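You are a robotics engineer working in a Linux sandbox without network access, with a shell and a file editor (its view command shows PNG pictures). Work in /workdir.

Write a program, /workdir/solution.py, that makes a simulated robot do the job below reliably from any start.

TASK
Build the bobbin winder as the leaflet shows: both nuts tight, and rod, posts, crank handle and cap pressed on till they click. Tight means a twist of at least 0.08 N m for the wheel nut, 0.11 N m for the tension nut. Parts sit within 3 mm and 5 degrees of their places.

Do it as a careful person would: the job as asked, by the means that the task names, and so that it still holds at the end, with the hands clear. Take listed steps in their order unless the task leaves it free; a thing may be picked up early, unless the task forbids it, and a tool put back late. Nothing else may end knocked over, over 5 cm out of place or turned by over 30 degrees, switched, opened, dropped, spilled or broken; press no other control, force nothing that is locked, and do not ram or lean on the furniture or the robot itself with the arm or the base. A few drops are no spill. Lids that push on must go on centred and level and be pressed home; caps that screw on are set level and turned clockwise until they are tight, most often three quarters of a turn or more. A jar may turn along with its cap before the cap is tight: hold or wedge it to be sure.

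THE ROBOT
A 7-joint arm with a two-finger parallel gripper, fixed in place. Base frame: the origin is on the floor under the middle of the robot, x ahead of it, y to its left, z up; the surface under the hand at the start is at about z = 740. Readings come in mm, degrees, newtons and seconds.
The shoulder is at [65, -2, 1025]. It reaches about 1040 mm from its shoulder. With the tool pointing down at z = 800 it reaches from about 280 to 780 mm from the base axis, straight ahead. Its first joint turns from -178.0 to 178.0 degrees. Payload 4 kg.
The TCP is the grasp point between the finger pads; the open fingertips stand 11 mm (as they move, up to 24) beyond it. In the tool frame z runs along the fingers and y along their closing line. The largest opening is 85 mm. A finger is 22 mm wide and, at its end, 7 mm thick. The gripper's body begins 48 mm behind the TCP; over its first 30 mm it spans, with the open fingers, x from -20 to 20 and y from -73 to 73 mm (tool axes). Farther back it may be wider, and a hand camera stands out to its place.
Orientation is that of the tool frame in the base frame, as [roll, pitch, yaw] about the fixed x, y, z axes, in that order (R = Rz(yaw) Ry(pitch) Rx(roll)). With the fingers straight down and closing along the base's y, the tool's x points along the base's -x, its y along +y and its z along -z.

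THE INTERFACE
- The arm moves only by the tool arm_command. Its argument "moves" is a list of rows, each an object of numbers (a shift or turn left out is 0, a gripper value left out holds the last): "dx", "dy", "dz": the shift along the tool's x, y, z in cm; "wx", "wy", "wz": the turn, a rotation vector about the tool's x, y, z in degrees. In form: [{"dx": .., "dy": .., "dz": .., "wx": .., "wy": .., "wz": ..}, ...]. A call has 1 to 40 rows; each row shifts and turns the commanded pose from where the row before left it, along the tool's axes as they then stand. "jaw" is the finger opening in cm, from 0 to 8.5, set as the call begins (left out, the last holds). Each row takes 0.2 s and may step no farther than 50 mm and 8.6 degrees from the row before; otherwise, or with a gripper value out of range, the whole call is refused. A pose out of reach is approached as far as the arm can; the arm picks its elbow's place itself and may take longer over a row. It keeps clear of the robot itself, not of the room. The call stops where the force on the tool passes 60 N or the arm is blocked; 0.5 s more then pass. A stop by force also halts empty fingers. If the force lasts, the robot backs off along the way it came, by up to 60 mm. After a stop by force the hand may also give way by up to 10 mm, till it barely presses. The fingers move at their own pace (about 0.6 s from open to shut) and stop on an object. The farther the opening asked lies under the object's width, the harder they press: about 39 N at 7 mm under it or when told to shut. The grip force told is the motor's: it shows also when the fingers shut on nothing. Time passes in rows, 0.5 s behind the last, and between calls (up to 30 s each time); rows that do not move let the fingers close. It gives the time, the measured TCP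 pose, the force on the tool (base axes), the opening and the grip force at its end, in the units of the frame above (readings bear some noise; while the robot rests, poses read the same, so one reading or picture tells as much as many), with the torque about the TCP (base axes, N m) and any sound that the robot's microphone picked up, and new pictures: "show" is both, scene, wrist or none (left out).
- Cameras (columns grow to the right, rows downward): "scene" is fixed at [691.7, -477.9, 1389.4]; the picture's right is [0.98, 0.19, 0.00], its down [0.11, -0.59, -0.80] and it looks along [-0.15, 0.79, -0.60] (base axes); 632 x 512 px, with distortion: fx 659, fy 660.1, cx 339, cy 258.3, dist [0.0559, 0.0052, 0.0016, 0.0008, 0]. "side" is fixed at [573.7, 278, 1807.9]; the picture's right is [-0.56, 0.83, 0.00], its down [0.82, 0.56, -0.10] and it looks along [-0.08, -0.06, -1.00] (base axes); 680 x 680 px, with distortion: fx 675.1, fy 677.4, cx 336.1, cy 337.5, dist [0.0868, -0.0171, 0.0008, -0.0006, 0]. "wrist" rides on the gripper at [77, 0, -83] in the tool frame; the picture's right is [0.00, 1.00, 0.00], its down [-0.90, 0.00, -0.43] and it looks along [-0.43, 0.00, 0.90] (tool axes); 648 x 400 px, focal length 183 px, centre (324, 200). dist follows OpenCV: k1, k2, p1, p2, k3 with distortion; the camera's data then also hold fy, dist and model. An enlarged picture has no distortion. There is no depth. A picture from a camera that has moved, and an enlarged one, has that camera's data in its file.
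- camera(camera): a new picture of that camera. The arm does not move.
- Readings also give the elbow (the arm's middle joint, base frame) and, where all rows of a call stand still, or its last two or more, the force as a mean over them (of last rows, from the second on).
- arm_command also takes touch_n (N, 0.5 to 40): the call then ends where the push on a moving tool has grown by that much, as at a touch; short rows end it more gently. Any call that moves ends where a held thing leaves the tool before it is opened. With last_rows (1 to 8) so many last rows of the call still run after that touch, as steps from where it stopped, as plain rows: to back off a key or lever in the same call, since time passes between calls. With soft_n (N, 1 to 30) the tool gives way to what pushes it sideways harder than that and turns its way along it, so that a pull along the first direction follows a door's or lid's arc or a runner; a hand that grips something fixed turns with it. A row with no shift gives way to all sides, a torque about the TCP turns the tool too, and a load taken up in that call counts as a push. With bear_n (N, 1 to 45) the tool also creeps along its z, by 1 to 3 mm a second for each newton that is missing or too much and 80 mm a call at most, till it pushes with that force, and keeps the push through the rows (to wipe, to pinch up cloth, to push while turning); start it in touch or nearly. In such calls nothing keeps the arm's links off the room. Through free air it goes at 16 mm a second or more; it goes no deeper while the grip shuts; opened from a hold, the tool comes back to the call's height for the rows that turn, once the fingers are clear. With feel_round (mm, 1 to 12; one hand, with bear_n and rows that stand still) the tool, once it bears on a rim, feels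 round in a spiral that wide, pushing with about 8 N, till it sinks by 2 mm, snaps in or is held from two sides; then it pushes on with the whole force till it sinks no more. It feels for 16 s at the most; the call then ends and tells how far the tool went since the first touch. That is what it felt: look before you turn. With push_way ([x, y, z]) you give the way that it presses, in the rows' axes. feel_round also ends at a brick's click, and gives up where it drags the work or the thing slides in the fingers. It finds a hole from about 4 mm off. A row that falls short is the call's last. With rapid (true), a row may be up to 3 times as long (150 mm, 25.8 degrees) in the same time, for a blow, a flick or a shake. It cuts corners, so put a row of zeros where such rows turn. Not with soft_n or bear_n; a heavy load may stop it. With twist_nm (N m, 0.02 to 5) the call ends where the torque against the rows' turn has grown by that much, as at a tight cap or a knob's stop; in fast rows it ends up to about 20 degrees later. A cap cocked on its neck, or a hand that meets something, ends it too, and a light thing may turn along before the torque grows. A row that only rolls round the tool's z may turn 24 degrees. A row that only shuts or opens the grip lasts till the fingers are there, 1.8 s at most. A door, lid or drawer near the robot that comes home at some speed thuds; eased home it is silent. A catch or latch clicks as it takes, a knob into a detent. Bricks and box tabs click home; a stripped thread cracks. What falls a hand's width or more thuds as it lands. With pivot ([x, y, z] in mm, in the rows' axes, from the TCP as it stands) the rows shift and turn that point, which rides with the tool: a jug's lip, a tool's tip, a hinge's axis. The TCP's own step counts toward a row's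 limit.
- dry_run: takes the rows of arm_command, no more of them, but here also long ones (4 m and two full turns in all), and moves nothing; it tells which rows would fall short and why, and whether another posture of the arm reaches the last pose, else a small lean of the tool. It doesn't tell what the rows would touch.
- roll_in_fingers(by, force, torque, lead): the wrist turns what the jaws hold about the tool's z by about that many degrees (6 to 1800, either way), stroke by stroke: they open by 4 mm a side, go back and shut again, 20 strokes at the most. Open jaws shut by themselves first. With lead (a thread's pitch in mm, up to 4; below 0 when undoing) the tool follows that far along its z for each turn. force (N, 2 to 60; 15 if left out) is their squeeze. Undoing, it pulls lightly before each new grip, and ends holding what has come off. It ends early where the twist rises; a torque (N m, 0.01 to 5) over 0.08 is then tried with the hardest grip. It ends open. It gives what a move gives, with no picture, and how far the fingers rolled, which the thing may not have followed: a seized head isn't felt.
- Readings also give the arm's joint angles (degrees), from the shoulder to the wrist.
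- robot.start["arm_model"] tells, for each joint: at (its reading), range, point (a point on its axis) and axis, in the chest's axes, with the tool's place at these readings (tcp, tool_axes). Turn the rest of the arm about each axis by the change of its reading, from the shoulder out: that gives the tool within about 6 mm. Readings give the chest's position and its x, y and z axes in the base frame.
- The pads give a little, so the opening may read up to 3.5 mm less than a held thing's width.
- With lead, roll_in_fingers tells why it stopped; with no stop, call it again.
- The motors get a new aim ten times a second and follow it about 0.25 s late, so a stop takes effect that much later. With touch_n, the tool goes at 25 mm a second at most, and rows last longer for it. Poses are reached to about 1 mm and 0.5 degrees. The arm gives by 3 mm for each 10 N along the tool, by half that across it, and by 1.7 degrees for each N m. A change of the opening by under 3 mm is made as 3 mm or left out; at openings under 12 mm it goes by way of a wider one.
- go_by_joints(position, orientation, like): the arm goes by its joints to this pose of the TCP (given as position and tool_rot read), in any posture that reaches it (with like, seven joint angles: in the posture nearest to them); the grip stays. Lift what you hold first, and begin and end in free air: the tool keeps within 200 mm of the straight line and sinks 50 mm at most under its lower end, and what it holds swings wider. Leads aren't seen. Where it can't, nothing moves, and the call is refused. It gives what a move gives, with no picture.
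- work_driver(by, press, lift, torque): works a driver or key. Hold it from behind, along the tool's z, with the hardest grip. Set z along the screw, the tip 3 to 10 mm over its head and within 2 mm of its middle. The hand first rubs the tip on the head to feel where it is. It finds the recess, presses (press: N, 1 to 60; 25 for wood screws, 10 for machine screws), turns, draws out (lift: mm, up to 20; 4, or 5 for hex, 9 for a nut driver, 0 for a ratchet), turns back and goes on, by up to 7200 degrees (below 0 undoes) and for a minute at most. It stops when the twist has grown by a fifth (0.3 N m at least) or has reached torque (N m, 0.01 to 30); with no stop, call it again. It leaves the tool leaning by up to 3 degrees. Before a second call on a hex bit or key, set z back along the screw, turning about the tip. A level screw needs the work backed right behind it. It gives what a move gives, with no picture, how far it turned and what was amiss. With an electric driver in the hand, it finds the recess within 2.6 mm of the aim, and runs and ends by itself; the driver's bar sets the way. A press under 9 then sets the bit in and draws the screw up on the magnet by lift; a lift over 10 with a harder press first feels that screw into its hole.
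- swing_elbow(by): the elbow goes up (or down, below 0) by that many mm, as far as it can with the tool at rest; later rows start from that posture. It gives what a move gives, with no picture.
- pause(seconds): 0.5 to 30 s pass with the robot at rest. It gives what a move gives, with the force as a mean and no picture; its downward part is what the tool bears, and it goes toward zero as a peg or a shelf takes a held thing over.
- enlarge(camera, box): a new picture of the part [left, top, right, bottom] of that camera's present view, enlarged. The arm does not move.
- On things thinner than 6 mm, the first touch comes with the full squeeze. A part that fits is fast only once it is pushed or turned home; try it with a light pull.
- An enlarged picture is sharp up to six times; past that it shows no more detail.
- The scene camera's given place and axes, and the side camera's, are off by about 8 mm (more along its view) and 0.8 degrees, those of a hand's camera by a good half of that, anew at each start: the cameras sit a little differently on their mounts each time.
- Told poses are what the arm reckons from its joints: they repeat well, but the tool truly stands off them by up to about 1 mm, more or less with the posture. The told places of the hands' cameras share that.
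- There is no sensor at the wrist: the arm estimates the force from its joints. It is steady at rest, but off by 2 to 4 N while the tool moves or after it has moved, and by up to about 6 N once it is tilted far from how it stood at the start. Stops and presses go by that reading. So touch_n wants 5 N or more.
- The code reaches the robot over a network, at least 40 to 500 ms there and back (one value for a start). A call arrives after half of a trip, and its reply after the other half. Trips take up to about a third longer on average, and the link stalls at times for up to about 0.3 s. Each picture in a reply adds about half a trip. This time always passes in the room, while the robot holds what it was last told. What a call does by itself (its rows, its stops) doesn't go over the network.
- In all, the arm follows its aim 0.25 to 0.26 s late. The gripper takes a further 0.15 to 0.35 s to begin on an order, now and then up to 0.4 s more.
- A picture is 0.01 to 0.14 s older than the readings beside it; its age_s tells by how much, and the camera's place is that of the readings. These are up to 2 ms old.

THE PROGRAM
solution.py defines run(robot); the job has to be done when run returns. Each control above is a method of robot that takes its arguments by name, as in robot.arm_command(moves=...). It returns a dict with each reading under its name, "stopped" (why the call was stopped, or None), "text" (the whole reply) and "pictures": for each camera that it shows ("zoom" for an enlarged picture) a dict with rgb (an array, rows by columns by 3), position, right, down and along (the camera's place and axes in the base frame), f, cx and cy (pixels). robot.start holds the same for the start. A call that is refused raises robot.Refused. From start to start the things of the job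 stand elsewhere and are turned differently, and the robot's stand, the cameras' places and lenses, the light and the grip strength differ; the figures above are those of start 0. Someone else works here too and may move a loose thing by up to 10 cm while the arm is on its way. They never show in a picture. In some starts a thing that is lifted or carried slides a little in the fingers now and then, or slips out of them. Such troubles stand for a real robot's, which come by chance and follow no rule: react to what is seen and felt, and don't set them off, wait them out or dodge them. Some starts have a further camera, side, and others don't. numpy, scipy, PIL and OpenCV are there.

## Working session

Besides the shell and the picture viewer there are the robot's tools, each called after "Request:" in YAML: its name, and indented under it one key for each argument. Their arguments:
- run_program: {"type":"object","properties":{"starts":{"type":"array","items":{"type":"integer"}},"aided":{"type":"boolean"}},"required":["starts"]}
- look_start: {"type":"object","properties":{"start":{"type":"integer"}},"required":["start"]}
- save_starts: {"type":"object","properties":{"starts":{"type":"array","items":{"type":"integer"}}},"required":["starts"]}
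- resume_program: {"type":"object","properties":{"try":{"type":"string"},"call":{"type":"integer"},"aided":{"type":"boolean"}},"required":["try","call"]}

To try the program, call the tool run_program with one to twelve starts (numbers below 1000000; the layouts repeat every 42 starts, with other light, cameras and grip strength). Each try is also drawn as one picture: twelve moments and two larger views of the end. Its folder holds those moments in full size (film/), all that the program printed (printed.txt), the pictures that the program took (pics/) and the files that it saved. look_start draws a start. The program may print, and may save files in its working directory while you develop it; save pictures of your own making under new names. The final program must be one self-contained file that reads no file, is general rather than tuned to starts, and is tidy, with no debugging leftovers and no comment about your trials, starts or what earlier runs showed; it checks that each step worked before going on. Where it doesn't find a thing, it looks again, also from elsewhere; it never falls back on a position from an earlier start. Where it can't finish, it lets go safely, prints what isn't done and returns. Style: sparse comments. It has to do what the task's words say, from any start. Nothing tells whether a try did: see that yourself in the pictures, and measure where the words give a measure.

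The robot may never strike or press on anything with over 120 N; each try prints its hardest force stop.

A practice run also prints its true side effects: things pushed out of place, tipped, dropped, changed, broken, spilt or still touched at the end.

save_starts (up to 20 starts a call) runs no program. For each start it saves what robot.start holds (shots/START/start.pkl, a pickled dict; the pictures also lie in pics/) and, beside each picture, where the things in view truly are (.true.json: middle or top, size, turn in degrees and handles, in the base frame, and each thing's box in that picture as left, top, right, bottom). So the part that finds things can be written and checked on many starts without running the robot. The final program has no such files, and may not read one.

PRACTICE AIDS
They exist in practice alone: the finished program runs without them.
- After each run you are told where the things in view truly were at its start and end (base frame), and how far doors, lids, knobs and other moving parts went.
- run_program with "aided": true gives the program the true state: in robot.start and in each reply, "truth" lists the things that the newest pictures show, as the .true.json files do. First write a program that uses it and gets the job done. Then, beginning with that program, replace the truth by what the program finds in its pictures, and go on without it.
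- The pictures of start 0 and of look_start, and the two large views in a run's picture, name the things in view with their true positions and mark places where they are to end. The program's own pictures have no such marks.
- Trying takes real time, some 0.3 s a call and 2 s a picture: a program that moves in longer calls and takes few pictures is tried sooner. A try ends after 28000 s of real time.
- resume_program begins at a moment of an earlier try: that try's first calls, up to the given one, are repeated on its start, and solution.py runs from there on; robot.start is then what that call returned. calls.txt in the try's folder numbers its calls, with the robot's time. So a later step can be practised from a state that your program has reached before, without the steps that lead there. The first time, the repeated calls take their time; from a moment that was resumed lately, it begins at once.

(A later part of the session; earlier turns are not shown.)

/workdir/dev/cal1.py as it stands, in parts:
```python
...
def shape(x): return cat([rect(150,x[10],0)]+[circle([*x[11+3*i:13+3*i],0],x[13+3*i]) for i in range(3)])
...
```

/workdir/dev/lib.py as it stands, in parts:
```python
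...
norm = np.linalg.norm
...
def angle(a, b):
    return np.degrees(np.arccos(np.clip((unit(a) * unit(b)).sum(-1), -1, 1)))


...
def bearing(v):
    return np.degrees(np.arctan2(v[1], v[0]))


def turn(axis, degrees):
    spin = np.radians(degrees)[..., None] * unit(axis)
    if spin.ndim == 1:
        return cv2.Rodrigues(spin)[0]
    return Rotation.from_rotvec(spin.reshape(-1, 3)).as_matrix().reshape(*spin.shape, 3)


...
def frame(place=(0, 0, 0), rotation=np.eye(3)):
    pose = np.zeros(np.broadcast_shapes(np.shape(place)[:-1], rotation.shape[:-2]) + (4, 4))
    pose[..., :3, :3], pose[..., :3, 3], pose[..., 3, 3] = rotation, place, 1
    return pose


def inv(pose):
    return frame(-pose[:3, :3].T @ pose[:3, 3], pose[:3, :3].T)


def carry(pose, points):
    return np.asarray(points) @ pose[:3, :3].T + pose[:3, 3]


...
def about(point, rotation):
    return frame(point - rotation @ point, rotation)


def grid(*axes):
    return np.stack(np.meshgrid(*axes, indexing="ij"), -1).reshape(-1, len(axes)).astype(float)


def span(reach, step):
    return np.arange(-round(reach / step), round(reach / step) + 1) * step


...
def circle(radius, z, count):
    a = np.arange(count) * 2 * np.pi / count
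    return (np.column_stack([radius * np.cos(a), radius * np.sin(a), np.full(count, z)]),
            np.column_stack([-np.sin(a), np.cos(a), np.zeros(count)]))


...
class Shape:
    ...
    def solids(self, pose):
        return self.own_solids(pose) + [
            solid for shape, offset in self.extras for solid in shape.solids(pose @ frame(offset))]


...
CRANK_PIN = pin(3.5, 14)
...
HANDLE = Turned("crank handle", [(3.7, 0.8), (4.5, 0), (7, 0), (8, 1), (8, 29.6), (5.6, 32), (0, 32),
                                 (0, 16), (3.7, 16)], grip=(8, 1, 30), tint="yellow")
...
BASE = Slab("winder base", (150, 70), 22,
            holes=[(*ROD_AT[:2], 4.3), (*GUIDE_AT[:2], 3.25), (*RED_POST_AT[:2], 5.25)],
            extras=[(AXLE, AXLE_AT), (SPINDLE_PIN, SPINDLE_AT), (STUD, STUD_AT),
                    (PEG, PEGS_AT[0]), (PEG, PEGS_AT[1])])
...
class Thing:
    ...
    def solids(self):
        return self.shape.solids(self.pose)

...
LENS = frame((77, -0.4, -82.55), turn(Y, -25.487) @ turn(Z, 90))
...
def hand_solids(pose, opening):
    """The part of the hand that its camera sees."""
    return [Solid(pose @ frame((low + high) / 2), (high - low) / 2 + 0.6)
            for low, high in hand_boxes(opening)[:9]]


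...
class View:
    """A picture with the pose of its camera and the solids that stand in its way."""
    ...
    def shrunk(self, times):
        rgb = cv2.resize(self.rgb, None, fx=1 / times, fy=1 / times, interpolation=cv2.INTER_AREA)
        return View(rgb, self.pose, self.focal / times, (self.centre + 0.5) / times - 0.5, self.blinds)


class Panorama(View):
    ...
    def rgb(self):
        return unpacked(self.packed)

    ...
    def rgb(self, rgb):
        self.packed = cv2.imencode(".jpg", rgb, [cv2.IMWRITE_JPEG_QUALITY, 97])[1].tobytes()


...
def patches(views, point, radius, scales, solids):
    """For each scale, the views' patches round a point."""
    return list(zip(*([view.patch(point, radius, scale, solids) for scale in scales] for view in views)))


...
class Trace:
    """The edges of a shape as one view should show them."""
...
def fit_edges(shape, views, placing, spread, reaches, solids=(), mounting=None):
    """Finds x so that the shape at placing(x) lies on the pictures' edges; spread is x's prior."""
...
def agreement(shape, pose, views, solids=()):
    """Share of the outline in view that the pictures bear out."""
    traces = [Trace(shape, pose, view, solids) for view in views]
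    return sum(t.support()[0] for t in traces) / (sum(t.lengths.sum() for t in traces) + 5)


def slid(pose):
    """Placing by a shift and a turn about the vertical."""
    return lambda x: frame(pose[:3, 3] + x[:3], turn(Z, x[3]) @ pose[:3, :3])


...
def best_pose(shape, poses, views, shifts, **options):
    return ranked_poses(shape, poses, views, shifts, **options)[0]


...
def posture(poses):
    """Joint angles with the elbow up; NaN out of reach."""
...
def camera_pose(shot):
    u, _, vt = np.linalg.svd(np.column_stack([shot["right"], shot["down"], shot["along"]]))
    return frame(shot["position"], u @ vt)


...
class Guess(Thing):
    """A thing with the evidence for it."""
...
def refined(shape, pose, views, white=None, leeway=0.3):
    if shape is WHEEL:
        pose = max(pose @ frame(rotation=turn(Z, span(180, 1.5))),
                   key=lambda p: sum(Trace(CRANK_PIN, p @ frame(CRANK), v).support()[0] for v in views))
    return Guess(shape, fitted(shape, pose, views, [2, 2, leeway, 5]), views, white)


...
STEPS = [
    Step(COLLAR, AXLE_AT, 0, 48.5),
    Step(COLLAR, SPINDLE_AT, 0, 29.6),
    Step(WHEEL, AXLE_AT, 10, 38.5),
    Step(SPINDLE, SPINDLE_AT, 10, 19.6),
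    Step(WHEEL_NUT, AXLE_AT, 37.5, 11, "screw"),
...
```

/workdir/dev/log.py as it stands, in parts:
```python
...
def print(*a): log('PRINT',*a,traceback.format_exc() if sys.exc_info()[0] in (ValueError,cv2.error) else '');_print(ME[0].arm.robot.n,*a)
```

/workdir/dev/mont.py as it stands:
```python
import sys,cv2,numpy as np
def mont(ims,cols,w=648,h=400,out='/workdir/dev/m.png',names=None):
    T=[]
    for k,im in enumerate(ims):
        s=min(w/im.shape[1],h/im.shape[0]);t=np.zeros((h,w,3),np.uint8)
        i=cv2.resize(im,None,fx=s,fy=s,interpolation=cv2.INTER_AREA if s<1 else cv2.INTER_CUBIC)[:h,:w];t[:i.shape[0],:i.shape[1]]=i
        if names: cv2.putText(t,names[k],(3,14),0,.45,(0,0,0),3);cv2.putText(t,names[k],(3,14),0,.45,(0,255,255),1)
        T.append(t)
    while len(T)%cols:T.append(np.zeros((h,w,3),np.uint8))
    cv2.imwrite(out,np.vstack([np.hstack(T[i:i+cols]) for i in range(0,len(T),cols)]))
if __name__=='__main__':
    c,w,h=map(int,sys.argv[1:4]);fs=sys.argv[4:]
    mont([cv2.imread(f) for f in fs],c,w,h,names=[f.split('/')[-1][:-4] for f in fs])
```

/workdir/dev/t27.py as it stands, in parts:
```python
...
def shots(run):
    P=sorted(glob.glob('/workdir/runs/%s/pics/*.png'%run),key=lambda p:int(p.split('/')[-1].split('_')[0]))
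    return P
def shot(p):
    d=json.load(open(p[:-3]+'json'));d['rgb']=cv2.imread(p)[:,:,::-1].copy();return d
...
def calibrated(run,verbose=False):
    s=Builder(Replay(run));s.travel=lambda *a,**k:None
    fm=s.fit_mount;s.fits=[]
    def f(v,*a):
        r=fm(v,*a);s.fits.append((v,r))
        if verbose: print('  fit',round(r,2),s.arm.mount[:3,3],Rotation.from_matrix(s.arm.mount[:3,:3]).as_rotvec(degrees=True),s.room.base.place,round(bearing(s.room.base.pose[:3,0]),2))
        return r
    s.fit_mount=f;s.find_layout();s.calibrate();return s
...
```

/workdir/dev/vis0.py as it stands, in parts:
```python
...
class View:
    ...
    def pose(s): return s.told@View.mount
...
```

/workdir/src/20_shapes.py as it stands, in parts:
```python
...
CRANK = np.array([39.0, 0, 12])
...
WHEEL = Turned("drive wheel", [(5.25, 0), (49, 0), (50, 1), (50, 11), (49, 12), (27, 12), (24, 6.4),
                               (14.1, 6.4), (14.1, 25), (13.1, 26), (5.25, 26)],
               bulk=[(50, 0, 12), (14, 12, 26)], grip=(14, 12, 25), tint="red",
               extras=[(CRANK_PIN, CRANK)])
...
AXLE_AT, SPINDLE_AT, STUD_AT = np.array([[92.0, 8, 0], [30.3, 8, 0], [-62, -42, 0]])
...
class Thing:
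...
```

View /workdir/dev/m.png

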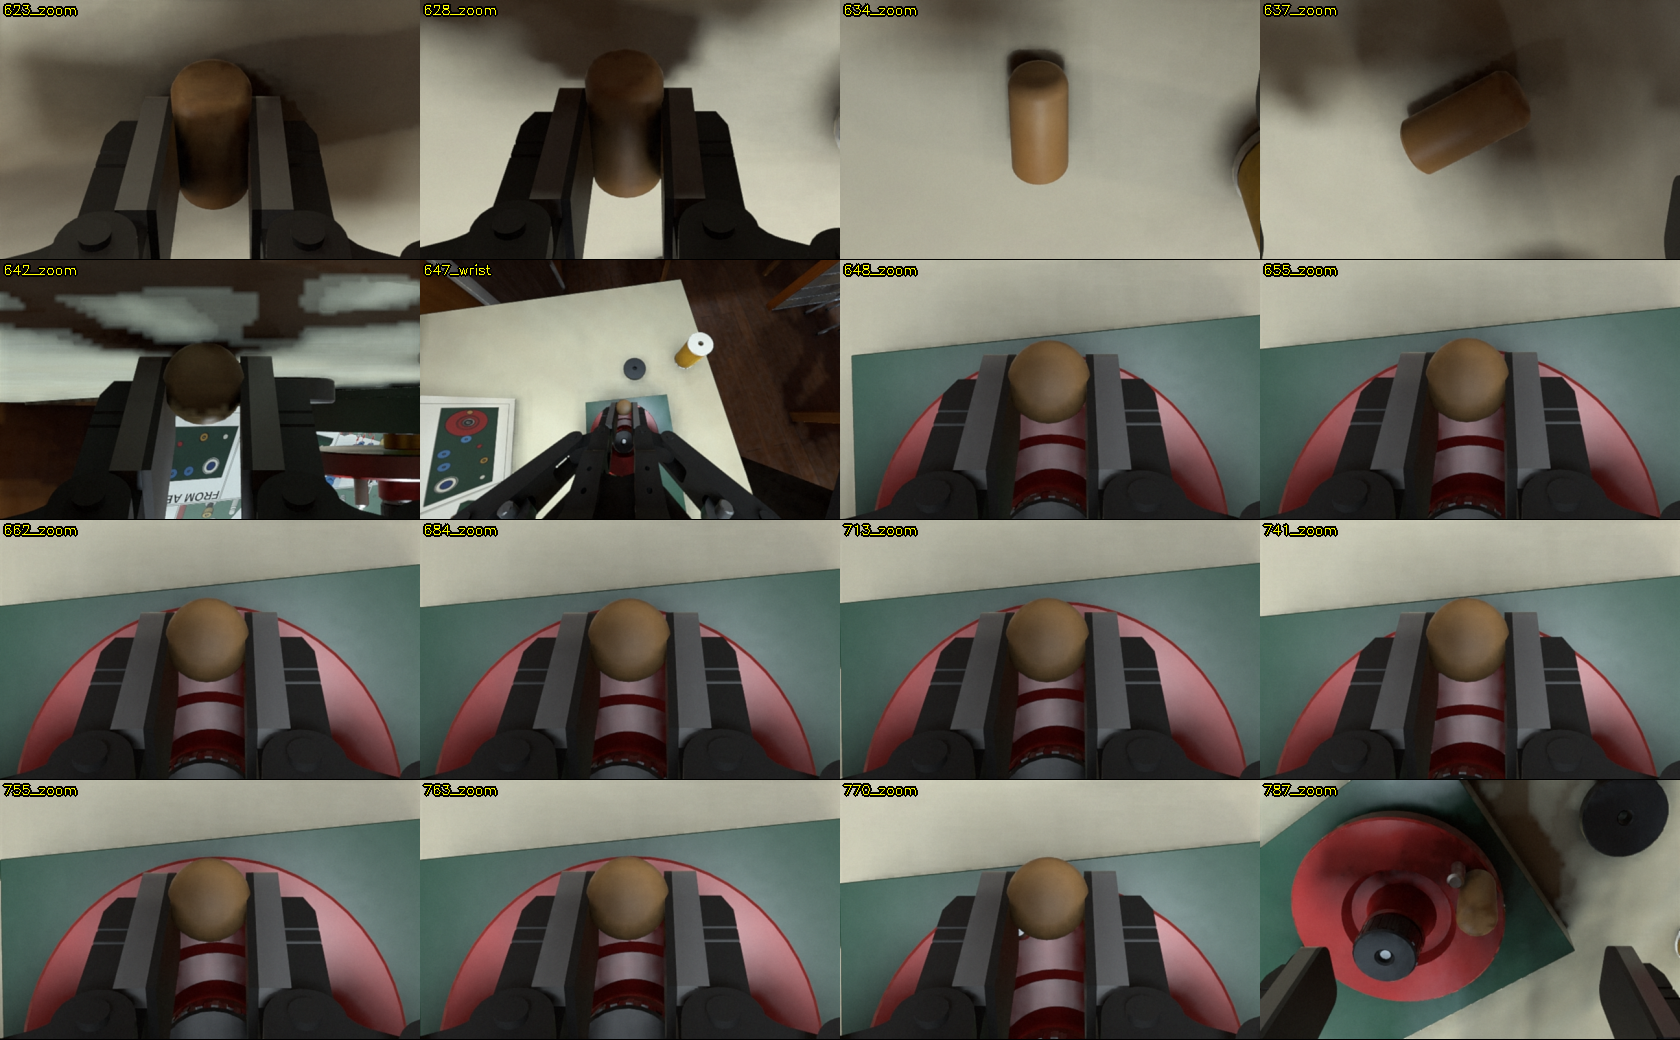

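```bash
cd /workdir && sed -n 150,256p src/20_shapes.py; cat > dev/t29.py <<'E'
from t27 import *
run='052_start72';s=calibrated(run);B=s.room.base.pose
P={int(p.split('/')[-1].split('_')[0]):p for p in shots(run)}
def V(n,op=85):
    d=shot(P[n]);told=camera_pose(d);T=told@inv(LENS)
    return View(d['rgb'],told@s.arm.mount,d['f'],(d['cx']-.5,d['cy']-.5),hand_solids(T,op)),T
W=Thing(WHEEL,B@frame(AXLE_AT+10*Z));print('wheel',W.place)
for ns in ((528,531),(573,576),(591,596,601),(784,787)):
    vs=[V(n)[0] for n in ns];c,f=patches(vs,W.middle,70,(1.5,4),[])
    g=refined(WHEEL,best_pose(WHEEL,[W.pose],c,grid(span(3,1),span(3,1),span(3,1)),exact=True),f,leeway=1)
    print(ns,g.place-W.place,bearing(g.pose[:3,0]),g.agreement,carry(g.pose,CRANK),[posture(V(n)[1]).round() for n in ns])
for n in (648,655,662,670,677,684,691,698,705,713,720,727,734,741,748,755,763,770):
    v,T=V(n,15);print(n,T[:3,3],T[:3,2],T[:3,0])
print(posture(T))
E
cd dev; OMP_NUM_THREADS=1 python3 t29.py
```

```text
    return Turned("pin", [(0, 0), (radius, 0), (radius, height - bevel),
                          (radius - bevel, height), (0, height)])


STEEL = "grey, or yellow or green where it mirrors"
CRANK = np.array([39.0, 0, 12])
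CRANK_PIN = pin(3.5, 14)
COLLAR = Turned("brass collar", ring(10.5, 5.3, 10), tint="yellow", either_way=True)
WHEEL = Turned("drive wheel", [(5.25, 0), (49, 0), (50, 1), (50, 11), (49, 12), (27, 12), (24, 6.4),
                               (14.1, 6.4), (14.1, 25), (13.1, 26), (5.25, 26)],
               bulk=[(50, 0, 12), (14, 12, 26)], grip=(14, 12, 25), tint="red",
               extras=[(CRANK_PIN, CRANK)])
SPINDLE = Turned("tyred spindle", [(5.25, 0), (9, 0), (10.6, 0.8), (11.5, 3), (11.5, 9), (10.6, 11.2),
                                   (9, 12), (9, 35), (8, 36), (2.8, 36), (2.8, 47), (1.8, 48), (0, 48),
                                   (0, 24), (5.25, 24)],
                 bulk=[(11.5, 0, 12), (9, 12, 36), (2.8, 36, 48)], grip=(9, 12, 35), tint=STEEL,
                 lying=95.5)
HANDLE = Turned("crank handle", [(3.7, 0.8), (4.5, 0), (7, 0), (8, 1), (8, 29.6), (5.6, 32), (0, 32),
                                 (0, 16), (3.7, 16)], grip=(8, 1, 30), tint="yellow")
WHEEL_NUT = Turned("wheel nut", ring(13, 3.3, 13), tint="grey", either_way=True)
DISC = Turned("tension disc", [(3.3, 0), (12.5, 1.5), (12.5, 3.3), (3.3, 4.8)],
              grip=(12.5, 1.5, 3.3), tint=STEEL, either_way=True)
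SPRING = Turned("tension spring", [(5.5, 0), (6.8, 0), (6.8, 16), (5.5, 16)], tint=STEEL,
                either_way=True, marks=[(6.8, z) for z in (2.7, 5.3, 8, 10.7, 13.3)])
TENSION_NUT = Turned("tension nut", ring(11, 3.3, 13), tint="yellow", either_way=True)
RED_POST = Turned("red post", [(0, 0), (4, 0), (5, 1), (5, 12), (8, 12), (8, 68), (6, 70), (0, 70)],
                  bulk=[(5, 0, 12), (8, 12, 70)], grip=(8, 12, 68), tint="red")
GUIDE = Turned("white post", [(0, 0), (2.2, 0), (3, 0.8), (3, 12), (7, 12), (7, 34), (3.6, 37), (7, 40),
                              (7, 46.3), (5.2, 48), (0, 48)],
               bulk=[(3, 0, 12), (7, 12, 48)], grip=(7, 12, 46), waist=(34, 40), tint="grey")
ROD = Turned("spool rod", [(0, 0), (3, 0), (4, 1), (4, 12), (8, 12), (8, 18), (3.2, 18), (3.2, 95),
                           (2.2, 96), (0, 96)],
             bulk=[(4, 0, 12), (8, 12, 18), (3.2, 18, 96)], grip=(3.2, 18, 95), tint=STEEL,
             lying=93.6)
SEAT = Turned("spool seat", ring(22, 3.6, 9), tint="grey", either_way=True)
SPOOL = Turned("large spool", [(3.6, 0.8), (4.4, 0), (19.2, 0), (20, 0.8), (20, 3), (19, 3), (19, 55),
                               (20, 55), (20, 57.2), (19.2, 58), (4.4, 58), (3.6, 57.2)],
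               tint="yellow and grey", either_way=True)
CAP = Turned("cap", [(3.4, 0.8), (4.2, 0), (11.4, 0), (12, 0.6), (12, 12), (11.6, 13.3), (10.6, 14.4),
                     (9, 15), (0, 16), (0, 11), (3.4, 11)], grip=(12, 0.5, 12.5), tint="blue")
BOBBIN = Turned("metal bobbin", [(3, 0), (12.7, 0), (12.7, 1), (4.5, 1), (4.5, 10), (12.7, 10),
                                 (12.7, 11), (3, 11)], grip=(12.7, 10, 11), tint="blue", either_way=True)

AXLE_AT, SPINDLE_AT, STUD_AT = np.array([[92.0, 8, 0], [30.3, 8, 0], [-62, -42, 0]])
ROD_AT, GUIDE_AT, RED_POST_AT = np.array([[-108.0, 36, 0], [-122, -42, 0], [-4, -26, 0]])
PEGS_AT = np.array([[-50.0, 46, 0], [-8, 50, 0]])
AXLE = Turned("axle", [(0, 0), (5, 0), (5, 36.5), (4, 37.5), (3, 37.5), (3, 47.5), (2, 48.5), (0, 48.5)],
              bulk=[(5, 0, 37.5), (3, 37.5, 48.5)])
STUD = Turned("stud", [(0, 0), (7, 0), (7, 6.5), (6, 7.5), (3, 7.5), (3, 45.6), (2, 46.6), (0, 46.6)],
              bulk=[(7, 0, 7.5), (3, 7.5, 46.6)])
SPINDLE_PIN, PEG = pin(5, 29.6, 1.5), pin(2.8, 12)
BASE = Slab("winder base", (150, 70), 22,
            holes=[(*ROD_AT[:2], 4.3), (*GUIDE_AT[:2], 3.25), (*RED_POST_AT[:2], 5.25)],
            extras=[(AXLE, AXLE_AT), (SPINDLE_PIN, SPINDLE_AT), (STUD, STUD_AT),
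                    (PEG, PEGS_AT[0]), (PEG, PEGS_AT[1])])
RACK_SLOTS = [(DISC, (0, -116, 8)), (DISC, (58, -116, 8)),
              (ROD, (-58, 116, -12)), (RED_POST, (58, 116, -12))]
RACK = Slab("rack", (85, 145), 16, holes=[(0, 116, 3.3)],
            extras=[(pin(6, 8, 0.1), np.array([x, -116.0, 0])) for x in (0, 58)])
LEAFLET, LEAFLET_SLOPE = Slab("leaflet", (210, 148.5), 220), 60
TABLE, TABLE_HEIGHT = Slab("table", (420, 294.5), 30), 740.0

KIT = [COLLAR, COLLAR, WHEEL, SPINDLE, HANDLE, WHEEL_NUT, DISC, DISC, SPRING, TENSION_NUT,
       RED_POST, GUIDE, ROD, SEAT, SPOOL, CAP, BOBBIN, BOBBIN, BOBBIN]


class Thing:
    def __init__(self, shape, pose):
        self.shape, self.pose = shape, pose

    @property
    def place(self):
        return self.pose[:3, 3]

    @property
    def axis(self):
        return self.pose[:3, 2]

    @property
    def middle(self):
        return self.place + self.axis * self.shape.height / 2

    @property
    def lies(self):
        return bool(abs(self.axis[2]) < 0.5)

    @property
    def top(self):
        return self.place[2] - self.shape.lowest(-self.axis[2])

    def solids(self):
        return self.shape.solids(self.pose)

    def buried(self, solids):
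        gaps = clearance(solids, np.vstack([self.middle, carry(self.pose, self.shape.skin(6))]))
        return gaps[0] < 0 or (gaps < -2).mean() > 0.2

    def reversed(self):
        return Thing(self.shape, self.pose @ about(Z * self.shape.height / 2, turn(X, 180)))

    def swung(self, reach, step):
        """Its pose, and if it lies also turned about its middle by up to the reach."""
        return [about(self.middle, turn(Z, yaw)) @ self.pose for yaw in span(reach * self.lies, step)]

    def inset(self, points):
        """How far points lie within a slab's outline."""
        return (self.shape.half - np.abs(carry(inv(self.pose), points)[..., :2])).min(-1)
wheel [598.86  99.35 773.04]
(528, 531) [2.09 0.78 0.86] -100.5194525608345 0.4604337773721907 [593.83  61.78 785.9 ] [array([ 10.,  69.,   0.,  33.,  -0., 103.,  -0.]), array([  7.,  57.,   0.,  55.,   1.,  80., -57.])]
(573, 576) [1.9  1.16 0.69] -55.457001993518965 0.45472166891498944 [622.87  68.38 785.73] [array([ 10.,  69.,   0.,  33.,   0., 103.,  -0.]), array([  7.,  57.,   0.,  55.,   1.,  80., -57.])]
(591, 596, 601) [0.13 0.13 0.88] -55.36890761207137 0.501302927869324 [621.15  67.39 785.92] [array([19., 30.,  0., 81., -0., 70., 60.]), array([ 19.,  26.,   0., 111.,  -0.,  23.,   0.]), array([19., 43.,  0., 75., -0., 74.,  0.])]
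(784, 787) [1.23 0.2  1.04] -40.47018639870215 0.4948483567313323 [629.76  74.23 786.08] [array([  7.,  44.,   0.,  76.,  -0.,  59., -75.]), array([ 7., 44.,  0., 77., -0., 59., -0.])]
648 [611.41  79.74 849.89] [ 0.34 -0.49 -0.8 ] [ 0.45 -0.66  0.6 ]
655 [611.34  79.82 837.76] [ 0.34 -0.5  -0.8 ] [ 0.45 -0.66  0.6 ]
662 [610.85  81.09 837.18] [ 0.34 -0.5  -0.8 ] [ 0.45 -0.66  0.61]
670 [611.54  79.27 837.44] [ 0.34 -0.5  -0.79] [ 0.45 -0.66  0.61]
677 [611.69  81.15 837.29] [ 0.34 -0.51 -0.79] [ 0.44 -0.65  0.61]
684 [610.28  80.12 837.26] [ 0.34 -0.5  -0.79] [ 0.45 -0.65  0.61]
691 [612.5   80.41 837.46] [ 0.34 -0.5  -0.79] [ 0.45 -0.65  0.61]
698 [610.64  79.06 837.64] [ 0.34 -0.5  -0.79] [ 0.45 -0.65  0.61]
705 [609.98  82.34 837.25] [ 0.34 -0.5  -0.79] [ 0.44 -0.66  0.61]
713 [611.16  82.97 837.34] [ 0.34 -0.5  -0.79] [ 0.45 -0.65  0.61]
720 [609.03  80.68 837.14] [ 0.34 -0.5  -0.79] [ 0.45 -0.65  0.61]
727 [612.92  77.26 837.14] [ 0.34 -0.5  -0.79] [ 0.45 -0.65  0.61]
734 [613.63  79.06 836.84] [ 0.34 -0.5  -0.79] [ 0.45 -0.65  0.61]
741 [611.36  77.94 836.89] [ 0.35 -0.5  -0.79] [ 0.45 -0.65  0.61]
748 [608.36  81.33 837.36] [ 0.34 -0.5  -0.79] [ 0.45 -0.66  0.61]
755 [610.33  83.58 836.87] [ 0.34 -0.5  -0.8 ] [ 0.45 -0.66  0.61]
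763 [609.33  83.49 837.25] [ 0.35 -0.51 -0.79] [ 0.44 -0.65  0.62]
770 [614.32  78.15 836.65] [ 0.35 -0.51 -0.79] [ 0.44 -0.65  0.62]
[  27.78   45.61    0.     93.81   53.07   49.9  -122.35]
```

```bash
cd /workdir && cat >> dev/t29.py <<'E'
def draw(v,things,k=1):
    im=cv2.resize(v.rgb[:,:,::-1],None,fx=k,fy=k);im=np.clip(im*(230/max(np.percentile(im,90),30)),0,255).astype('uint8')
    for t,c in zip(things,((0,255,0),(0,0,255),(255,0,0),(255,255,0))):
        for u in Trace(t.shape,t.pose,v,step=1.0).pixels: cv2.circle(im,tuple(int(round(((x+.5)*k-.5)*16)) for x in u),12,c,-1,cv2.LINE_AA,4)
    return im
ims=[]
for n in (648,655,705,763,770):
    v,T=V(n,15)
    x=fit_edges(WHEEL,[v.shrunk(2)],slid(W.pose),[3,3,.01,.01],[12,8,4,3,2]);print(n,'wheel',x,'base',fit_edges(BASE,[v.shrunk(2)],slid(B),[3,3,.01,.01],[12,8,4,3,2],W.solids()))
    pin=frame([622.87,68.38,785.0])
    H=Thing(HANDLE,frame([622.0,67.5,T[2,3]-34]))
    c,f=patches([v],H.middle,35,(2,5),[])
    poses=[about(H.middle,turn(T[:3,1],a))@H.pose for a in span(24,4)]
    for p in poses[::3]:
        r=best_pose(HANDLE,[p],f,grid(span(8,.5),span(1,.5),span(8,1))@T[:3,:3].T,exact=True)
        g=Guess(HANDLE,r,f);print('   ',round(angle(g.axis,Z)),g.place,carry(inv(T),g.middle),round(g.agreement,2))
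    ims.append(draw(v,[W,Thing(CRANK_PIN,pin),H]))
from mont import mont
mont(ims+[draw(V(642,15)[0],[])],3,560,346)
E
cd dev; OMP_NUM_THREADS=1 python3 t29.py | tail -30
```

```text
648 wheel [1.52 0.96 0.   0.  ] base [1.49 0.79 0.   0.  ]
    24 [614.58  76.6  823.38] [ 1.62 -0.85 16.04] 0.24
    12 [617.61  72.16 817.74] [ 0.62 -0.85 21.04] 0.23
    0 [620.94  67.27 813.09] [ 0.12 -0.85 26.04] 0.39
    12 [624.28  62.38 809.13] [-0.38 -0.85 31.04] 0.32
    24 [622.6   64.85 824.28] [ 3.12 -0.85 16.04] 0.12
655 wheel [1.15 0.84 0.   0.  ] base [ 0.29 -0.35  0.   -0.  ]
    24 [615.38  75.46 798.54] [-4.85 -0.87 27.11] 0.16
    12 [617.5   72.33 806.71] [ 1.15 -0.87 20.11] 0.26
    0 [620.84  67.43 802.06] [ 0.65 -0.87 25.11] 0.39
    12 [622.36  65.17 813.21] [ 6.65 -0.87 16.11] 0.24
    24 [623.83  63.05 795.04] [-5.35 -0.87 31.11] 0.12
705 wheel [ 0.89  0.53  0.   -0.  ] base [ 0.37 -0.45  0.   -0.  ]
    24 [613.53  78.29 801.66] [-3.33 -0.69 23.85] 0.2
    12 [616.78  73.45 796.35] [-3.83 -0.69 28.85] 0.19
    0 [619.37  69.62 805.82] [ 3.17 -0.69 21.85] 0.42
    12 [622.82  64.49 800.79] [ 2.17 -0.69 27.85] 0.23
    24 [619.21  69.86 807.03] [-2.33 -0.69 17.85] 0.07
763 wheel [0.9  0.78 0.   0.  ] base [-0.1  -0.38 -0.   -0.  ]
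    24 [612.91  79.05 802.07] [-3.04 -0.44 23.71] 0.2
    12 [616.09  74.39 797.89] [-3.04 -0.44 27.71] 0.14
    0 [619.09  70.88 804.86] [ 2.46 -0.94 22.71] 0.43
    12 [622.16  65.49 802.37] [ 2.96 -0.44 26.71] 0.26
    24 [621.37  67.53 809.4 ] [ 2.46 -0.94 18.71] 0.11
770 wheel [ 0.83  0.81  0.   -0.  ] base [ 0.07 -0.32 -0.   -0.  ]
    24 [617.82  73.63 799.51] [-4.23 -0.33 25.27] 0.24
    12 [619.43  70.37 807.69] [ 1.77  0.17 18.27] 0.25
    0 [623.71  65.   801.2 ] [ 0.77 -0.33 25.27] 0.43
    12 [626.94  60.26 800.9 ] [ 2.27 -0.33 27.27] 0.29
    24 [630.35  54.38 802.2 ] [ 5.27  0.17 29.27] 0.14
```

View /workdir/dev/m.png

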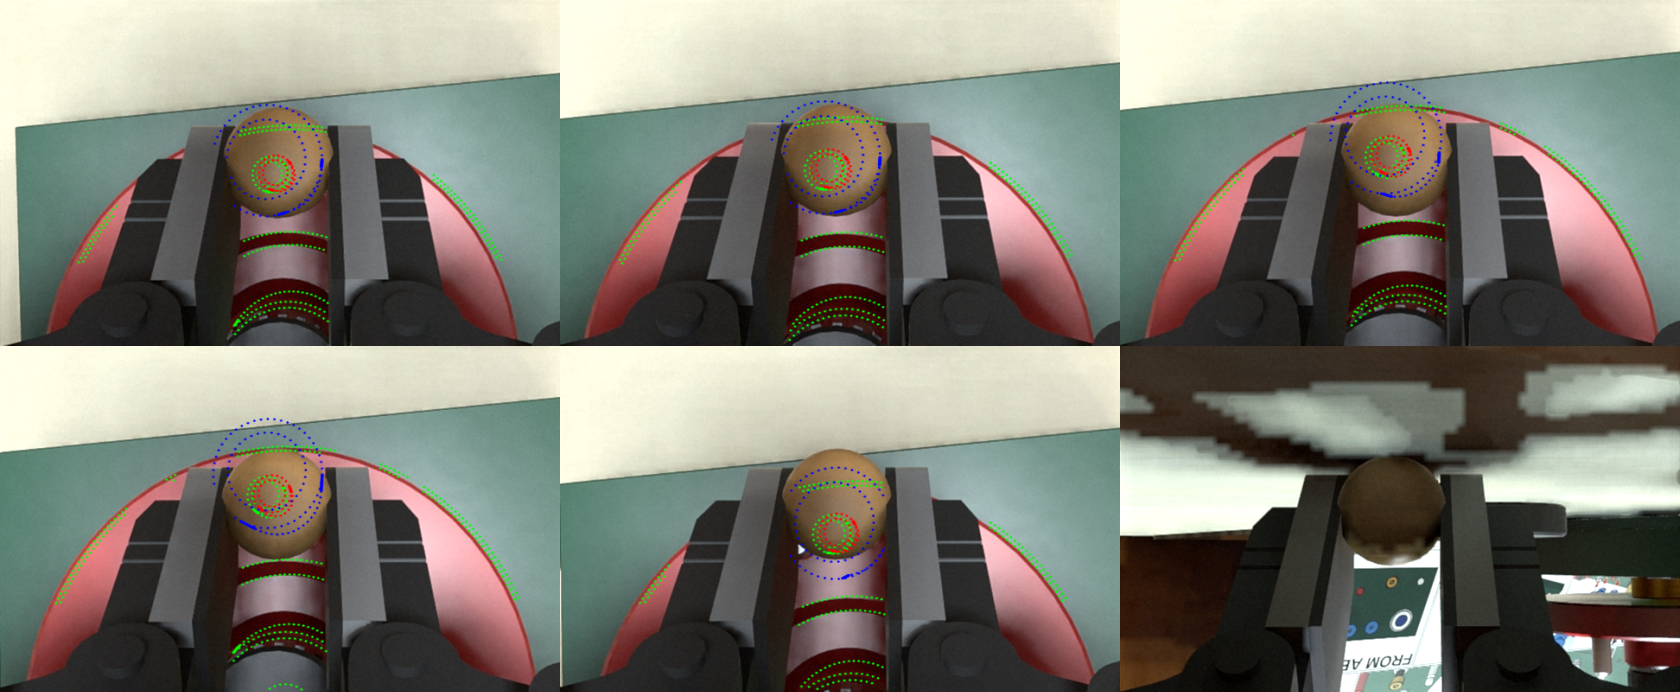

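```bash
cd /workdir && cat > dev/t30.py <<'E'
# per insertion of clean runs: misses, way gone by pecks, base offset seen in the glance
from t27 import *
import re,pickle
OUT=[]
for run in sys.argv[1:]:
    s=calibrated(run);B=s.room.base.pose;room=s.room
    PP=[p for p in shots(run) if '/000_' not in p]
    c=dict(arm_command='.',pause='p',camera='C',enlarge='E',roll_in_fingers='R',go_by_joints='J')
    tl=''.join(c[l.split()[3]] for l in open('/workdir/runs/%s/calls.txt'%run))
    idx={i:k for k,i in enumerate(i for i,ch in enumerate(tl) if ch in 'CE')}
    def V(i,op=85):
        d=shot(PP[idx[i]]);told=camera_pose(d);T=told@inv(LENS)
        return View(d['rgb'],told@s.arm.mount,d['f'],(d['cx']-.5,d['cy']-.5),hand_solids(T,op)),T
    line=[]
    for m in re.finditer(r'pCE(?!E)((?:\.+p\.{2,4}pE(?=\.+p\.))*)',tl):
        i=m.start()+1;last=m.end()-1;n=m.group(1).count('E')
        v,T=V(i,20);T1=V(last)[1];tip=carry(T,Z*22)
        k=min(range(19),key=lambda k:norm((carry(B,(AXLE_AT+CRANK+10*Z if STEPS[k].shape is HANDLE else STEPS[k].at+Z*STEPS[k].height))-tip)[:2]))
        st=STEPS[k]
        x=fit_edges(BASE,[v],slid(B),[1,1,1,.2],[4,3,2,2]);L=Trace(BASE,B,v).lengths.sum()
        R=turn(Z,-bearing(T[:3,0]))
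        OUT.append((run,PP[idx[i]],k,n,T,T1,x,L))
        line.append(str(n))
        if n>=2: print('  ',PP[idx[i]].split('/')[-1],st.shape.name,'n',n,'tilt',round(angle(T[:3,2],-Z)),'gone',(R@(T1-T)[:3,3])[:2],'glance',R@x[:3],'L',round(L),round(agreement(BASE,slid(B)(x),[v]),2))
    print(run,' '.join(line))
pickle.dump(OUT,open('/tmp/ins.pkl','wb'))
E
cd dev; OMP_NUM_THREADS=1 python3 t30.py $(cd ../runs; ls -d 039* 044* 046* 047* 052*) 2>&1 | tail -90
```

```text
039_start13 0 0 0 0 0 0 0 0 0 0 0 0 0 0 0 0 0 0 0
039_start14 0 0 0 0 0 0 0 0 0 0 0 1 0 0 0 0 0 0 0
   753_wrist.png white post n 6 tilt 45 gone [-0.55 -0.23] glance [ 0.05  0.3  -0.47] L 809 0.24
039_start15 0 0 0 0 0 0 0 0 0 0 6 0 0 0 0 0 0 0 0
Traceback (most recent call last):
  File "/workdir/dev/t30.py", line 9, in <module>
    tl=''.join(c[l.split()[3]] for l in open('/workdir/runs/%s/calls.txt'%run))
                                        ~~~~^^^^^^^^^^^^^^^^^^^^^^^^^^^^^^^^^^
FileNotFoundError: [Errno 2] No such file or directory: '/workdir/runs/039_start19/calls.txt'
```

```bash
cd /workdir/dev; OMP_NUM_THREADS=1 python3 t30.py $(cd ../runs; ls 039*/calls.txt 044*/calls.txt 046*/calls.txt 047*/calls.txt 052*/calls.txt | xargs -n1 dirname) 2>&1 | tail -90
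```

```text
039_start13 0 0 0 0 0 0 0 0 0 0 0 0 0 0 0 0 0 0 0
039_start14 0 0 0 0 0 0 0 0 0 0 0 1 0 0 0 0 0 0 0
   753_wrist.png white post n 6 tilt 45 gone [-0.55 -0.23] glance [ 0.05  0.3  -0.47] L 809 0.24
039_start15 0 0 0 0 0 0 0 0 0 0 6 0 0 0 0 0 0 0 0
039_start42 0 0 0 0 0 0 0 0 0 0 0 1 0 1 0 0 0 0 0
   772_wrist.png spool rod n 5 tilt 31 gone [ 1.67 -0.64] glance [-0.14 -0.84 -0.1 ] L 387 0.25
   873_wrist.png spool rod n 5 tilt 0 gone [ 2.21 -0.15] glance [-0.87 -0.3  -0.58] L 622 0.23
039_start43 0 0 0 0 0 0 0 0 0 0 0 0 0 5 0 5 0 0 0
   862_wrist.png spool rod n 12 tilt 53 gone [ 1.9 -0.3] glance [-0.16 -0.07 -0.14] L 859 0.12
039_start44 0 0 0 0 0 0 0 0 0 0 0 0 0 0 0 12 0 0 0
039_start45 0 0 0 0 0 0 0 0 0 0 0 0 0 0 0 0 0 0 0
039_start47 0 0 0 0 0 0 0 0 0 0 0 0 0 0 0 0 0 0 0
   325_wrist.png brass collar n 2 tilt 12 gone [-2.04 -0.63] glance [-0.1   0.47 -0.02] L 648 0.29
039_start56 0 0 0 0 2 0 0 0 0 0 0 0 0 0 0 0 0 0 0
044_start19 0 0 0 0 0 0 0 0 0 0 0 0 0 0 0 0 0 0 0
   425_wrist.png brass collar n 2 tilt 0 gone [-11.03  -0.04] glance [-0.09  0.   -0.1 ] L 572 0.42
044_start46 0 0 0 2 0 0 0 0 0 0 0 1 0 0 0 0 0 0 0
   426_wrist.png crank handle n 3 tilt 37 gone [ 0.35 -0.72] glance [ 0.27 -0.06 -0.32] L 227 0.39
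044_start49 0 0 0 0 0 3 0 0 0 0 0 0 0 1 0 0 0 0 0
044_start52 0 0 0 0 0 0 0 0 0 0 0 1 0 0 0 0 0 0 0
   804_wrist.png red post n 2 tilt 0 gone [-1.5   0.53] glance [-0.59  0.31 -0.6 ] L 731 0.26
044_start53 0 0 0 0 0 0 0 0 0 0 0 2 0 0 0 0 0 0 0
044_start58 0 0 0 0 0 0 0 0 0 0 0 0 0 0 0 0 0 0 0
046_start20 0 0 0 0 0 0 0 0 0 0 0 0 0 0 0 0 0 0 0
046_start21 0 0 0 0 0 0 0 0 0 0 0 0 0 0 0 0 0 0 0
046_start22 0 0 0 0 0 0 0 0 0 0 0 0 0 0 0 0 0 0 0
046_start23 0 0 0 0 0 0 0 0 0 0 0 0 0 0 0 0 0 0 0
046_start24 0 0 0 0 0 0 0 0 0 0 0 1 0 0 0 0 0 0 0
046_start25 0 0 0 0 0 0 0 0 0 0 0 0 0 0 0 0 0 0 0
047_start26 0 0 0 0 0 0 0 0 0 0 0 0 0 0 0 0 0 0 0
047_start27 0 0 0 0 0 0 0 0 0 0 0 0 0 1 0 1 0 0 0
   613_wrist.png white post n 2 tilt 53 gone [-0.82  0.9 ] glance [-0.63 -0.81 -0.46] L 758 0.3
047_start28 0 0 0 0 0 0 0 0 0 0 2 0 0 0 0 0 0 0 0
   689_wrist.png red post n 4 tilt 0 gone [-1.44 -0.07] glance [-0.07 -0.14 -0.15] L 726 0.2
047_start29 0 0 0 0 0 0 0 0 0 0 0 4 0 0 0 0 0 0 0
047_start30 0 0 0 0 0 0 0 0 0 0 0 0 0 0 0 0 0 0 0
047_start31 0 0 0 0 0
052_start54 0 0 0 0 0 0 0 0 0 0 0 0 0 0 0 0 0 0 0
052_start60 0 0 0 0 0 0 0 0 0 0 0 0 0 0 0 0 0 0 0
   693_wrist.png tension disc n 2 tilt 12 gone [-2.59  0.35] glance [ 0.21 -0.02 -0.23] L 603 0.31
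   777_wrist.png white post n 2 tilt 53 gone [-1.82  0.6 ] glance [ 1.1   0.14 -0.53] L 804 0.25
052_start62 0 0 0 0 0 0 0 0 0 2 2 0 0 0 0 0 0 0 0
   858_wrist.png spool rod n 3 tilt 0 gone [0.12 0.41] glance [-0.17  0.28  0.53] L 617 0.16
052_start67 0 0 0 0 0 1 0 0 0 0 0 0 0 0 0 3 0 0 0
   647_wrist.png crank handle n 17 tilt 37 gone [3.03 1.45] glance [ 0.17  1.72 -0.69] L 224 0.39
   894_wrist.png tension disc n 2 tilt 12 gone [ 1.05 -0.82] glance [-0.53 -1.94 -0.36] L 617 0.42
   1043_wrist.png tension disc n 2 tilt 0 gone [ 0.23 -0.87] glance [ 0.57 -1.36 -0.31] L 608 0.38
   1138_wrist.png white post n 18 tilt 53 gone [ 2.92 -1.51] glance [-1.19  1.96 -0.79] L 716 0.29
   1533_wrist.png spool rod n 4 tilt 31 gone [-2.03  0.96] glance [-1.67 -1.57 -0.04] L 615 0.18
   1875_wrist.png spool rod n 4 tilt 12 gone [-0.9   0.27] glance [-1.51 -1.53  0.04] L 721 0.18
052_start72 0 0 0 0 0 17 2 1 0 2 18 0 0 4 0 4 0 1 0
052_start73 0 0 0 0 0 0 0 0 0 0 0 0 0 0 0 0
```

```bash
cd /workdir && sed -n 1,149p src/20_shapes.py; cat src/30_hand.py | sed -n 1,73p; cat runs/04[34]_*/log.txt runs/039*/log.txt | grep glance | awk '{print $4}' | sort -n | head -12 | tr '\n' ' '
```

```text
# ---------------------------------------------------------------- the kit

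def circle(radius, z, count):
    a = np.arange(count) * 2 * np.pi / count
    return (np.column_stack([radius * np.cos(a), radius * np.sin(a), np.full(count, z)]),
            np.column_stack([-np.sin(a), np.cos(a), np.zeros(count)]))


def stroke(a, b, step):
    count = max(1, round(norm(b - a) / step))
    points = a + (np.arange(count)[:, None] + 0.5) / count * (b - a)
    return points, np.tile(unit(b - a), (count, 1)), np.full(count, norm(b - a) / count)


def joined(pieces):
    return tuple(np.concatenate(column) for column in zip(*pieces))


class Shape:
    """Gives its outline as points, tangents and lengths, and its bulk as solids."""
    extras = ()

    def edges(self, eye, step):
        pieces = [self.own_edges(eye, step)]
        for shape, offset in self.extras:
            points, tangents, lengths = shape.edges(eye - offset, min(step, 1.0))
            pieces.append((points + offset, tangents, lengths))
        return joined(pieces)

    def solids(self, pose):
        return self.own_solids(pose) + [
            solid for shape, offset in self.extras for solid in shape.solids(pose @ frame(offset))]


class Turned(Shape):
    """A body of revolution; its profile of (radius, height) runs out, up and in again."""
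    CELL = 0.1

    def __init__(self, name, profile, bulk=None, grip=None, tint=None, either_way=False,
                 lying=90, waist=(0, 0), marks=(), extras=()):
        self.name, self.tint, self.either_way, self.lying = name, tint, either_way, lying
        self.waist, self.marks, self.extras = waist, marks, extras
        self.profile = np.array(profile, float)
        self.radius, self.height = self.profile.max(0)
        self.bulk = bulk or [(self.radius, 0, self.height)]
        self.grip = grip or self.bulk[0]
        self.reach = np.hypot(self.radius, self.height / 2)
        along = np.roll(self.profile, -1, 0) - self.profile
        self.normals = unit(along[:, ::-1] * [1, -1])
        cells = np.round(self.profile / self.CELL).astype(np.int32) + [0, 5]
        section = np.zeros(cells.max(0)[::-1] + 5, np.uint8)
        self.section = cv2.erode(cv2.fillPoly(section, [cells], 1), np.ones((5, 5))) > 0

    def own_solids(self, pose):
        return [Solid(pose @ frame(Z * (low + high) / 2), (r, r, (high - low) / 2), True)
                for r, low, high in self.bulk]

    def covered(self, eye, points):
        steps = np.cumsum(np.linspace(0.5, max(0.8, self.reach / 12), 40))
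        probes = points[:, None] + unit(eye - points)[:, None] * steps[:, None]
        rows = np.clip(probes[..., 2] / self.CELL + 5.5, 0, len(self.section) - 1)
        columns = np.minimum(np.hypot(probes[..., 0], probes[..., 1]) / self.CELL + 0.5,
                             self.section.shape[1] - 1)
        return self.section[rows.astype(int), columns.astype(int)].any(1)

    def own_edges(self, eye, step):
        slant, distance = round(angle(eye, Z) / 2), round(8 * np.log(norm(eye)))
        points, tangents, lengths = self.outline(slant, distance, step)
        spin = turn(Z, bearing(eye)).T
        return points @ spin, tangents @ spin, lengths

    @functools.lru_cache(maxsize=3000)
    def outline(self, slant, distance, step):
        eye = np.exp(distance / 8) * turn(Y, 2 * slant)[:, 2]
        off, pieces = abs(eye[0]) + 1e-6, []
        creases = zip(self.profile, np.roll(self.normals, 1, 0), self.normals)
        for (r, z), before, after in [*creases, *((mark, (1, 0), (1, 0.6)) for mark in self.marks)]:
            if r < 1:
                continue
            count = max(12, round(2 * np.pi * r / step))
            points, tangents = circle(r, z, count)
            out = points[:, :2] @ eye[:2] / r - r
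            a, b = (n[0] * out + n[1] * (eye[2] - z) > 0 for n in (before, after))
            crowded = (norm(self.profile - (r, z), axis=1) < 1.5).sum() > 1
            inside = (angle(before, after) > 28) * (0.3 if crowded else 0.6)
            weight = np.where(a & b, inside, a | b) * 2 * np.pi * r / count
            pieces.append((points[weight > 0], tangents[weight > 0], weight[weight > 0]))
        for low, high, n in zip(self.profile, np.roll(self.profile, -1, 0), self.normals):
            cosine = (low[0] - n[1] * (eye[2] - low[1]) / n[0]) / off if n[0] > 0.3 else 2
            if abs(cosine) < 1 and norm(high - low) > 1.5:
                for a in (-np.arccos(cosine), np.arccos(cosine)):
                    ends = [np.array([r * np.cos(a), r * np.sin(a), z]) for r, z in (low, high)]
                    pieces.append(stroke(*ends, step))
        points, tangents, lengths = joined(pieces)
        seen = ~self.covered(eye, points)
        return [np.float32(column[seen]) for column in (points, tangents, lengths)]

    @functools.lru_cache(maxsize=None)
    def skin(self, step):
        """Points over the sides and ends of the bulk."""
        rings = [(r, z) for r, low, high in self.bulk
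                 for z in np.linspace(low, high, 2 + int((high - low) / step))]
        rings += [(s, z) for r, low, high in self.bulk for z in (low, high)
                  for s in np.arange(r - step, 0, -step)]
        return np.vstack([circle(r, z, max(4, round(2 * np.pi * r / step)))[0] for r, z in rings])

    def lowest(self, rise):
        """Height of the lowest point over the origin, when the axis has this upward part."""
        return (self.profile @ [-np.sqrt(max(0, 1 - rise ** 2)), rise]).min()

    def resting(self, spot, tilt, yaw=0.0):
        """The pose with the axis tilted so far from upright and the middle over a spot."""
        rotation = turn(Z, yaw) @ turn(Y, tilt)
        return frame(spot - LEVEL * rotation[:, 2] * self.height / 2 - Z * self.lowest(rotation[2, 2]),
                     rotation)


class Slab(Shape):
    """A plate whose origin is the middle of its top."""

    def __init__(self, name, half, thickness, holes=(), extras=()):
        self.name, self.half, self.thickness = name, np.array(half, float), thickness
        self.holes, self.extras = holes, extras
        self.corners = np.array([[-1, -1, 0], [1, -1, 0], [1, 1, 0], [-1, 1, 0]]) * [*self.half, 0]

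    def own_solids(self, pose):
        return [Solid(pose @ frame(-Z * self.thickness / 2), (*self.half, self.thickness / 2))]

    def own_edges(self, eye, step):
        pieces = []
        for a, b in zip(self.corners, np.roll(self.corners, -1, 0)):
            slant = unit(a + b) @ unit(eye - (a + b) / 2)
            # A side face seen as a sliver blurs with the edge above it.
            if not 0 < slant < 0.12:
                points, tangents, lengths = stroke(a, b, 3 * step)
                pieces.append((points, tangents, lengths / 3))
        for x, y, r in self.holes:
            points, tangents = circle(r, 0, 24)
            pieces.append((points + [x, y, 0], tangents, np.full(24, r / 4)))
        return joined(pieces)


def ring(outer, bore, height, bevel=0.8):
    top = height - bevel
    return [(bore, bevel), (bore + bevel, 0), (outer - bevel, 0), (outer, bevel),
            (outer, top), (outer - bevel, height), (bore + bevel, height), (bore, top)]


def pin(radius, height, bevel=1.0):
# ---------------------------------------------------------------- the hand's shape

LENS = frame((77, -0.4, -82.55), turn(Y, -25.487) @ turn(Z, 90))
WIDE_OPEN = 85.0
PAD_HALF, PAD_LENGTH = 11.0, 37.0


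def tip_reach(opening):
    """How far the fingertips stand beyond the TCP."""
    return np.interp(opening, [0, 12, 25, 40, 60, 85], [24.2, 24.5, 24.0, 22.4, 18.9, 11.1])


def hand_boxes(opening):
    """Lower and upper corners of the hand's boxes in the tool frame; the first four are fingers."""
    h, tip = opening / 2, tip_reach(opening)
    paired = [((-11, h, tip - 38), (11, h + 7, tip)),
              ((-9, h + 7, tip - 45), (9, h + 13.5, tip - 5)),
              ((-14, h + 1, tip - 60), (14, h + 31, tip - 39)),
              ((-20, max(h - 14, h / 2 + 2), -92), (20, max(64, h + 31), tip - 56))]
    boxes = []
    for (x0, y0, z0), (x1, y1, z1) in paired:
        boxes += [((x0, y0, z0), (x1, y1, z1)), ((x0, -y1, z0), (x1, -y0, z1))]
    boxes += [((-20, -42, -100), (20, 42, -48)), ((-53, -17, -116), (-30, 17, -81)),
              ((60, -22, -114), (95, 22, -82)), ((30, -42, -162), (75, 42, -135)),
              ((-38, -38, -200), (38, 38, -98)), ((-46, -46, -360), (46, 46, -200))]
    return np.array(boxes, float)


def hand_solids(pose, opening):
    """The part of the hand that its camera sees."""
    return [Solid(pose @ frame((low + high) / 2), (high - low) / 2 + 0.6)
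            for low, high in hand_boxes(opening)[:9]]


@functools.lru_cache(maxsize=None)
def hand_skin(opening):
    """For each box of the hand, points over it and the extra room that it wants."""
    pieces = []
    for k, (low, high) in enumerate(hand_boxes(opening)):
        step, extra = (4, 0) if k < 4 else (9, 3) if k < 11 else (20, 10)
        box = grid(*(np.linspace(a, b, 2 + int((b - a) / step)) for a, b in zip(low, high)))
        pieces.append((box[(np.isclose(box, low) | np.isclose(box, high)).any(1)], extra))
    return pieces


class Body:
    """What moves with the tool: the hand at some opening and the thing that it holds."""

    def __init__(self, opening, held=None):
        self.pieces = list(hand_skin(round(2 * opening) / 2))
        if held:
            self.pieces.append((carry(held.pose, held.shape.skin(6)), 0))
        self.centres = np.array([points.mean(0) for points, _ in self.pieces])
        self.radii = np.array([norm(points - points.mean(0), axis=1).max() + extra
                               for points, extra in self.pieces])

    def lowest(self, pose):
        return min(carry(pose, points)[:, 2].min() for points, _ in self.pieces)

    def gap(self, poses, solids, enough):
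        """The least distance to the solids over these poses, told up to enough."""
        poses = np.reshape(poses, (-1, 4, 4))
        turns, places = np.swapaxes(poses[:, :3, :3], 1, 2), poses[:, None, :3, 3]
        centres = (self.centres @ turns + places).reshape(-1, 3)
        for solid in solids:
            near = solid.distance(centres).reshape(len(poses), -1) < self.radii + enough
            for k in np.flatnonzero(near.any(0)):
                points, extra = self.pieces[k]
                points = (points @ turns[near[:, k]] + places[near[:, k]]).reshape(-1, 3)
                enough = min(enough, solid.distance(points).min() - extra)
                if enough < 0:
                    return enough
        return enough
0.32 0.35 0.37 0.39 0.39 0.40 0.40 0.40 0.41 0.41 0.41 0.41 
```

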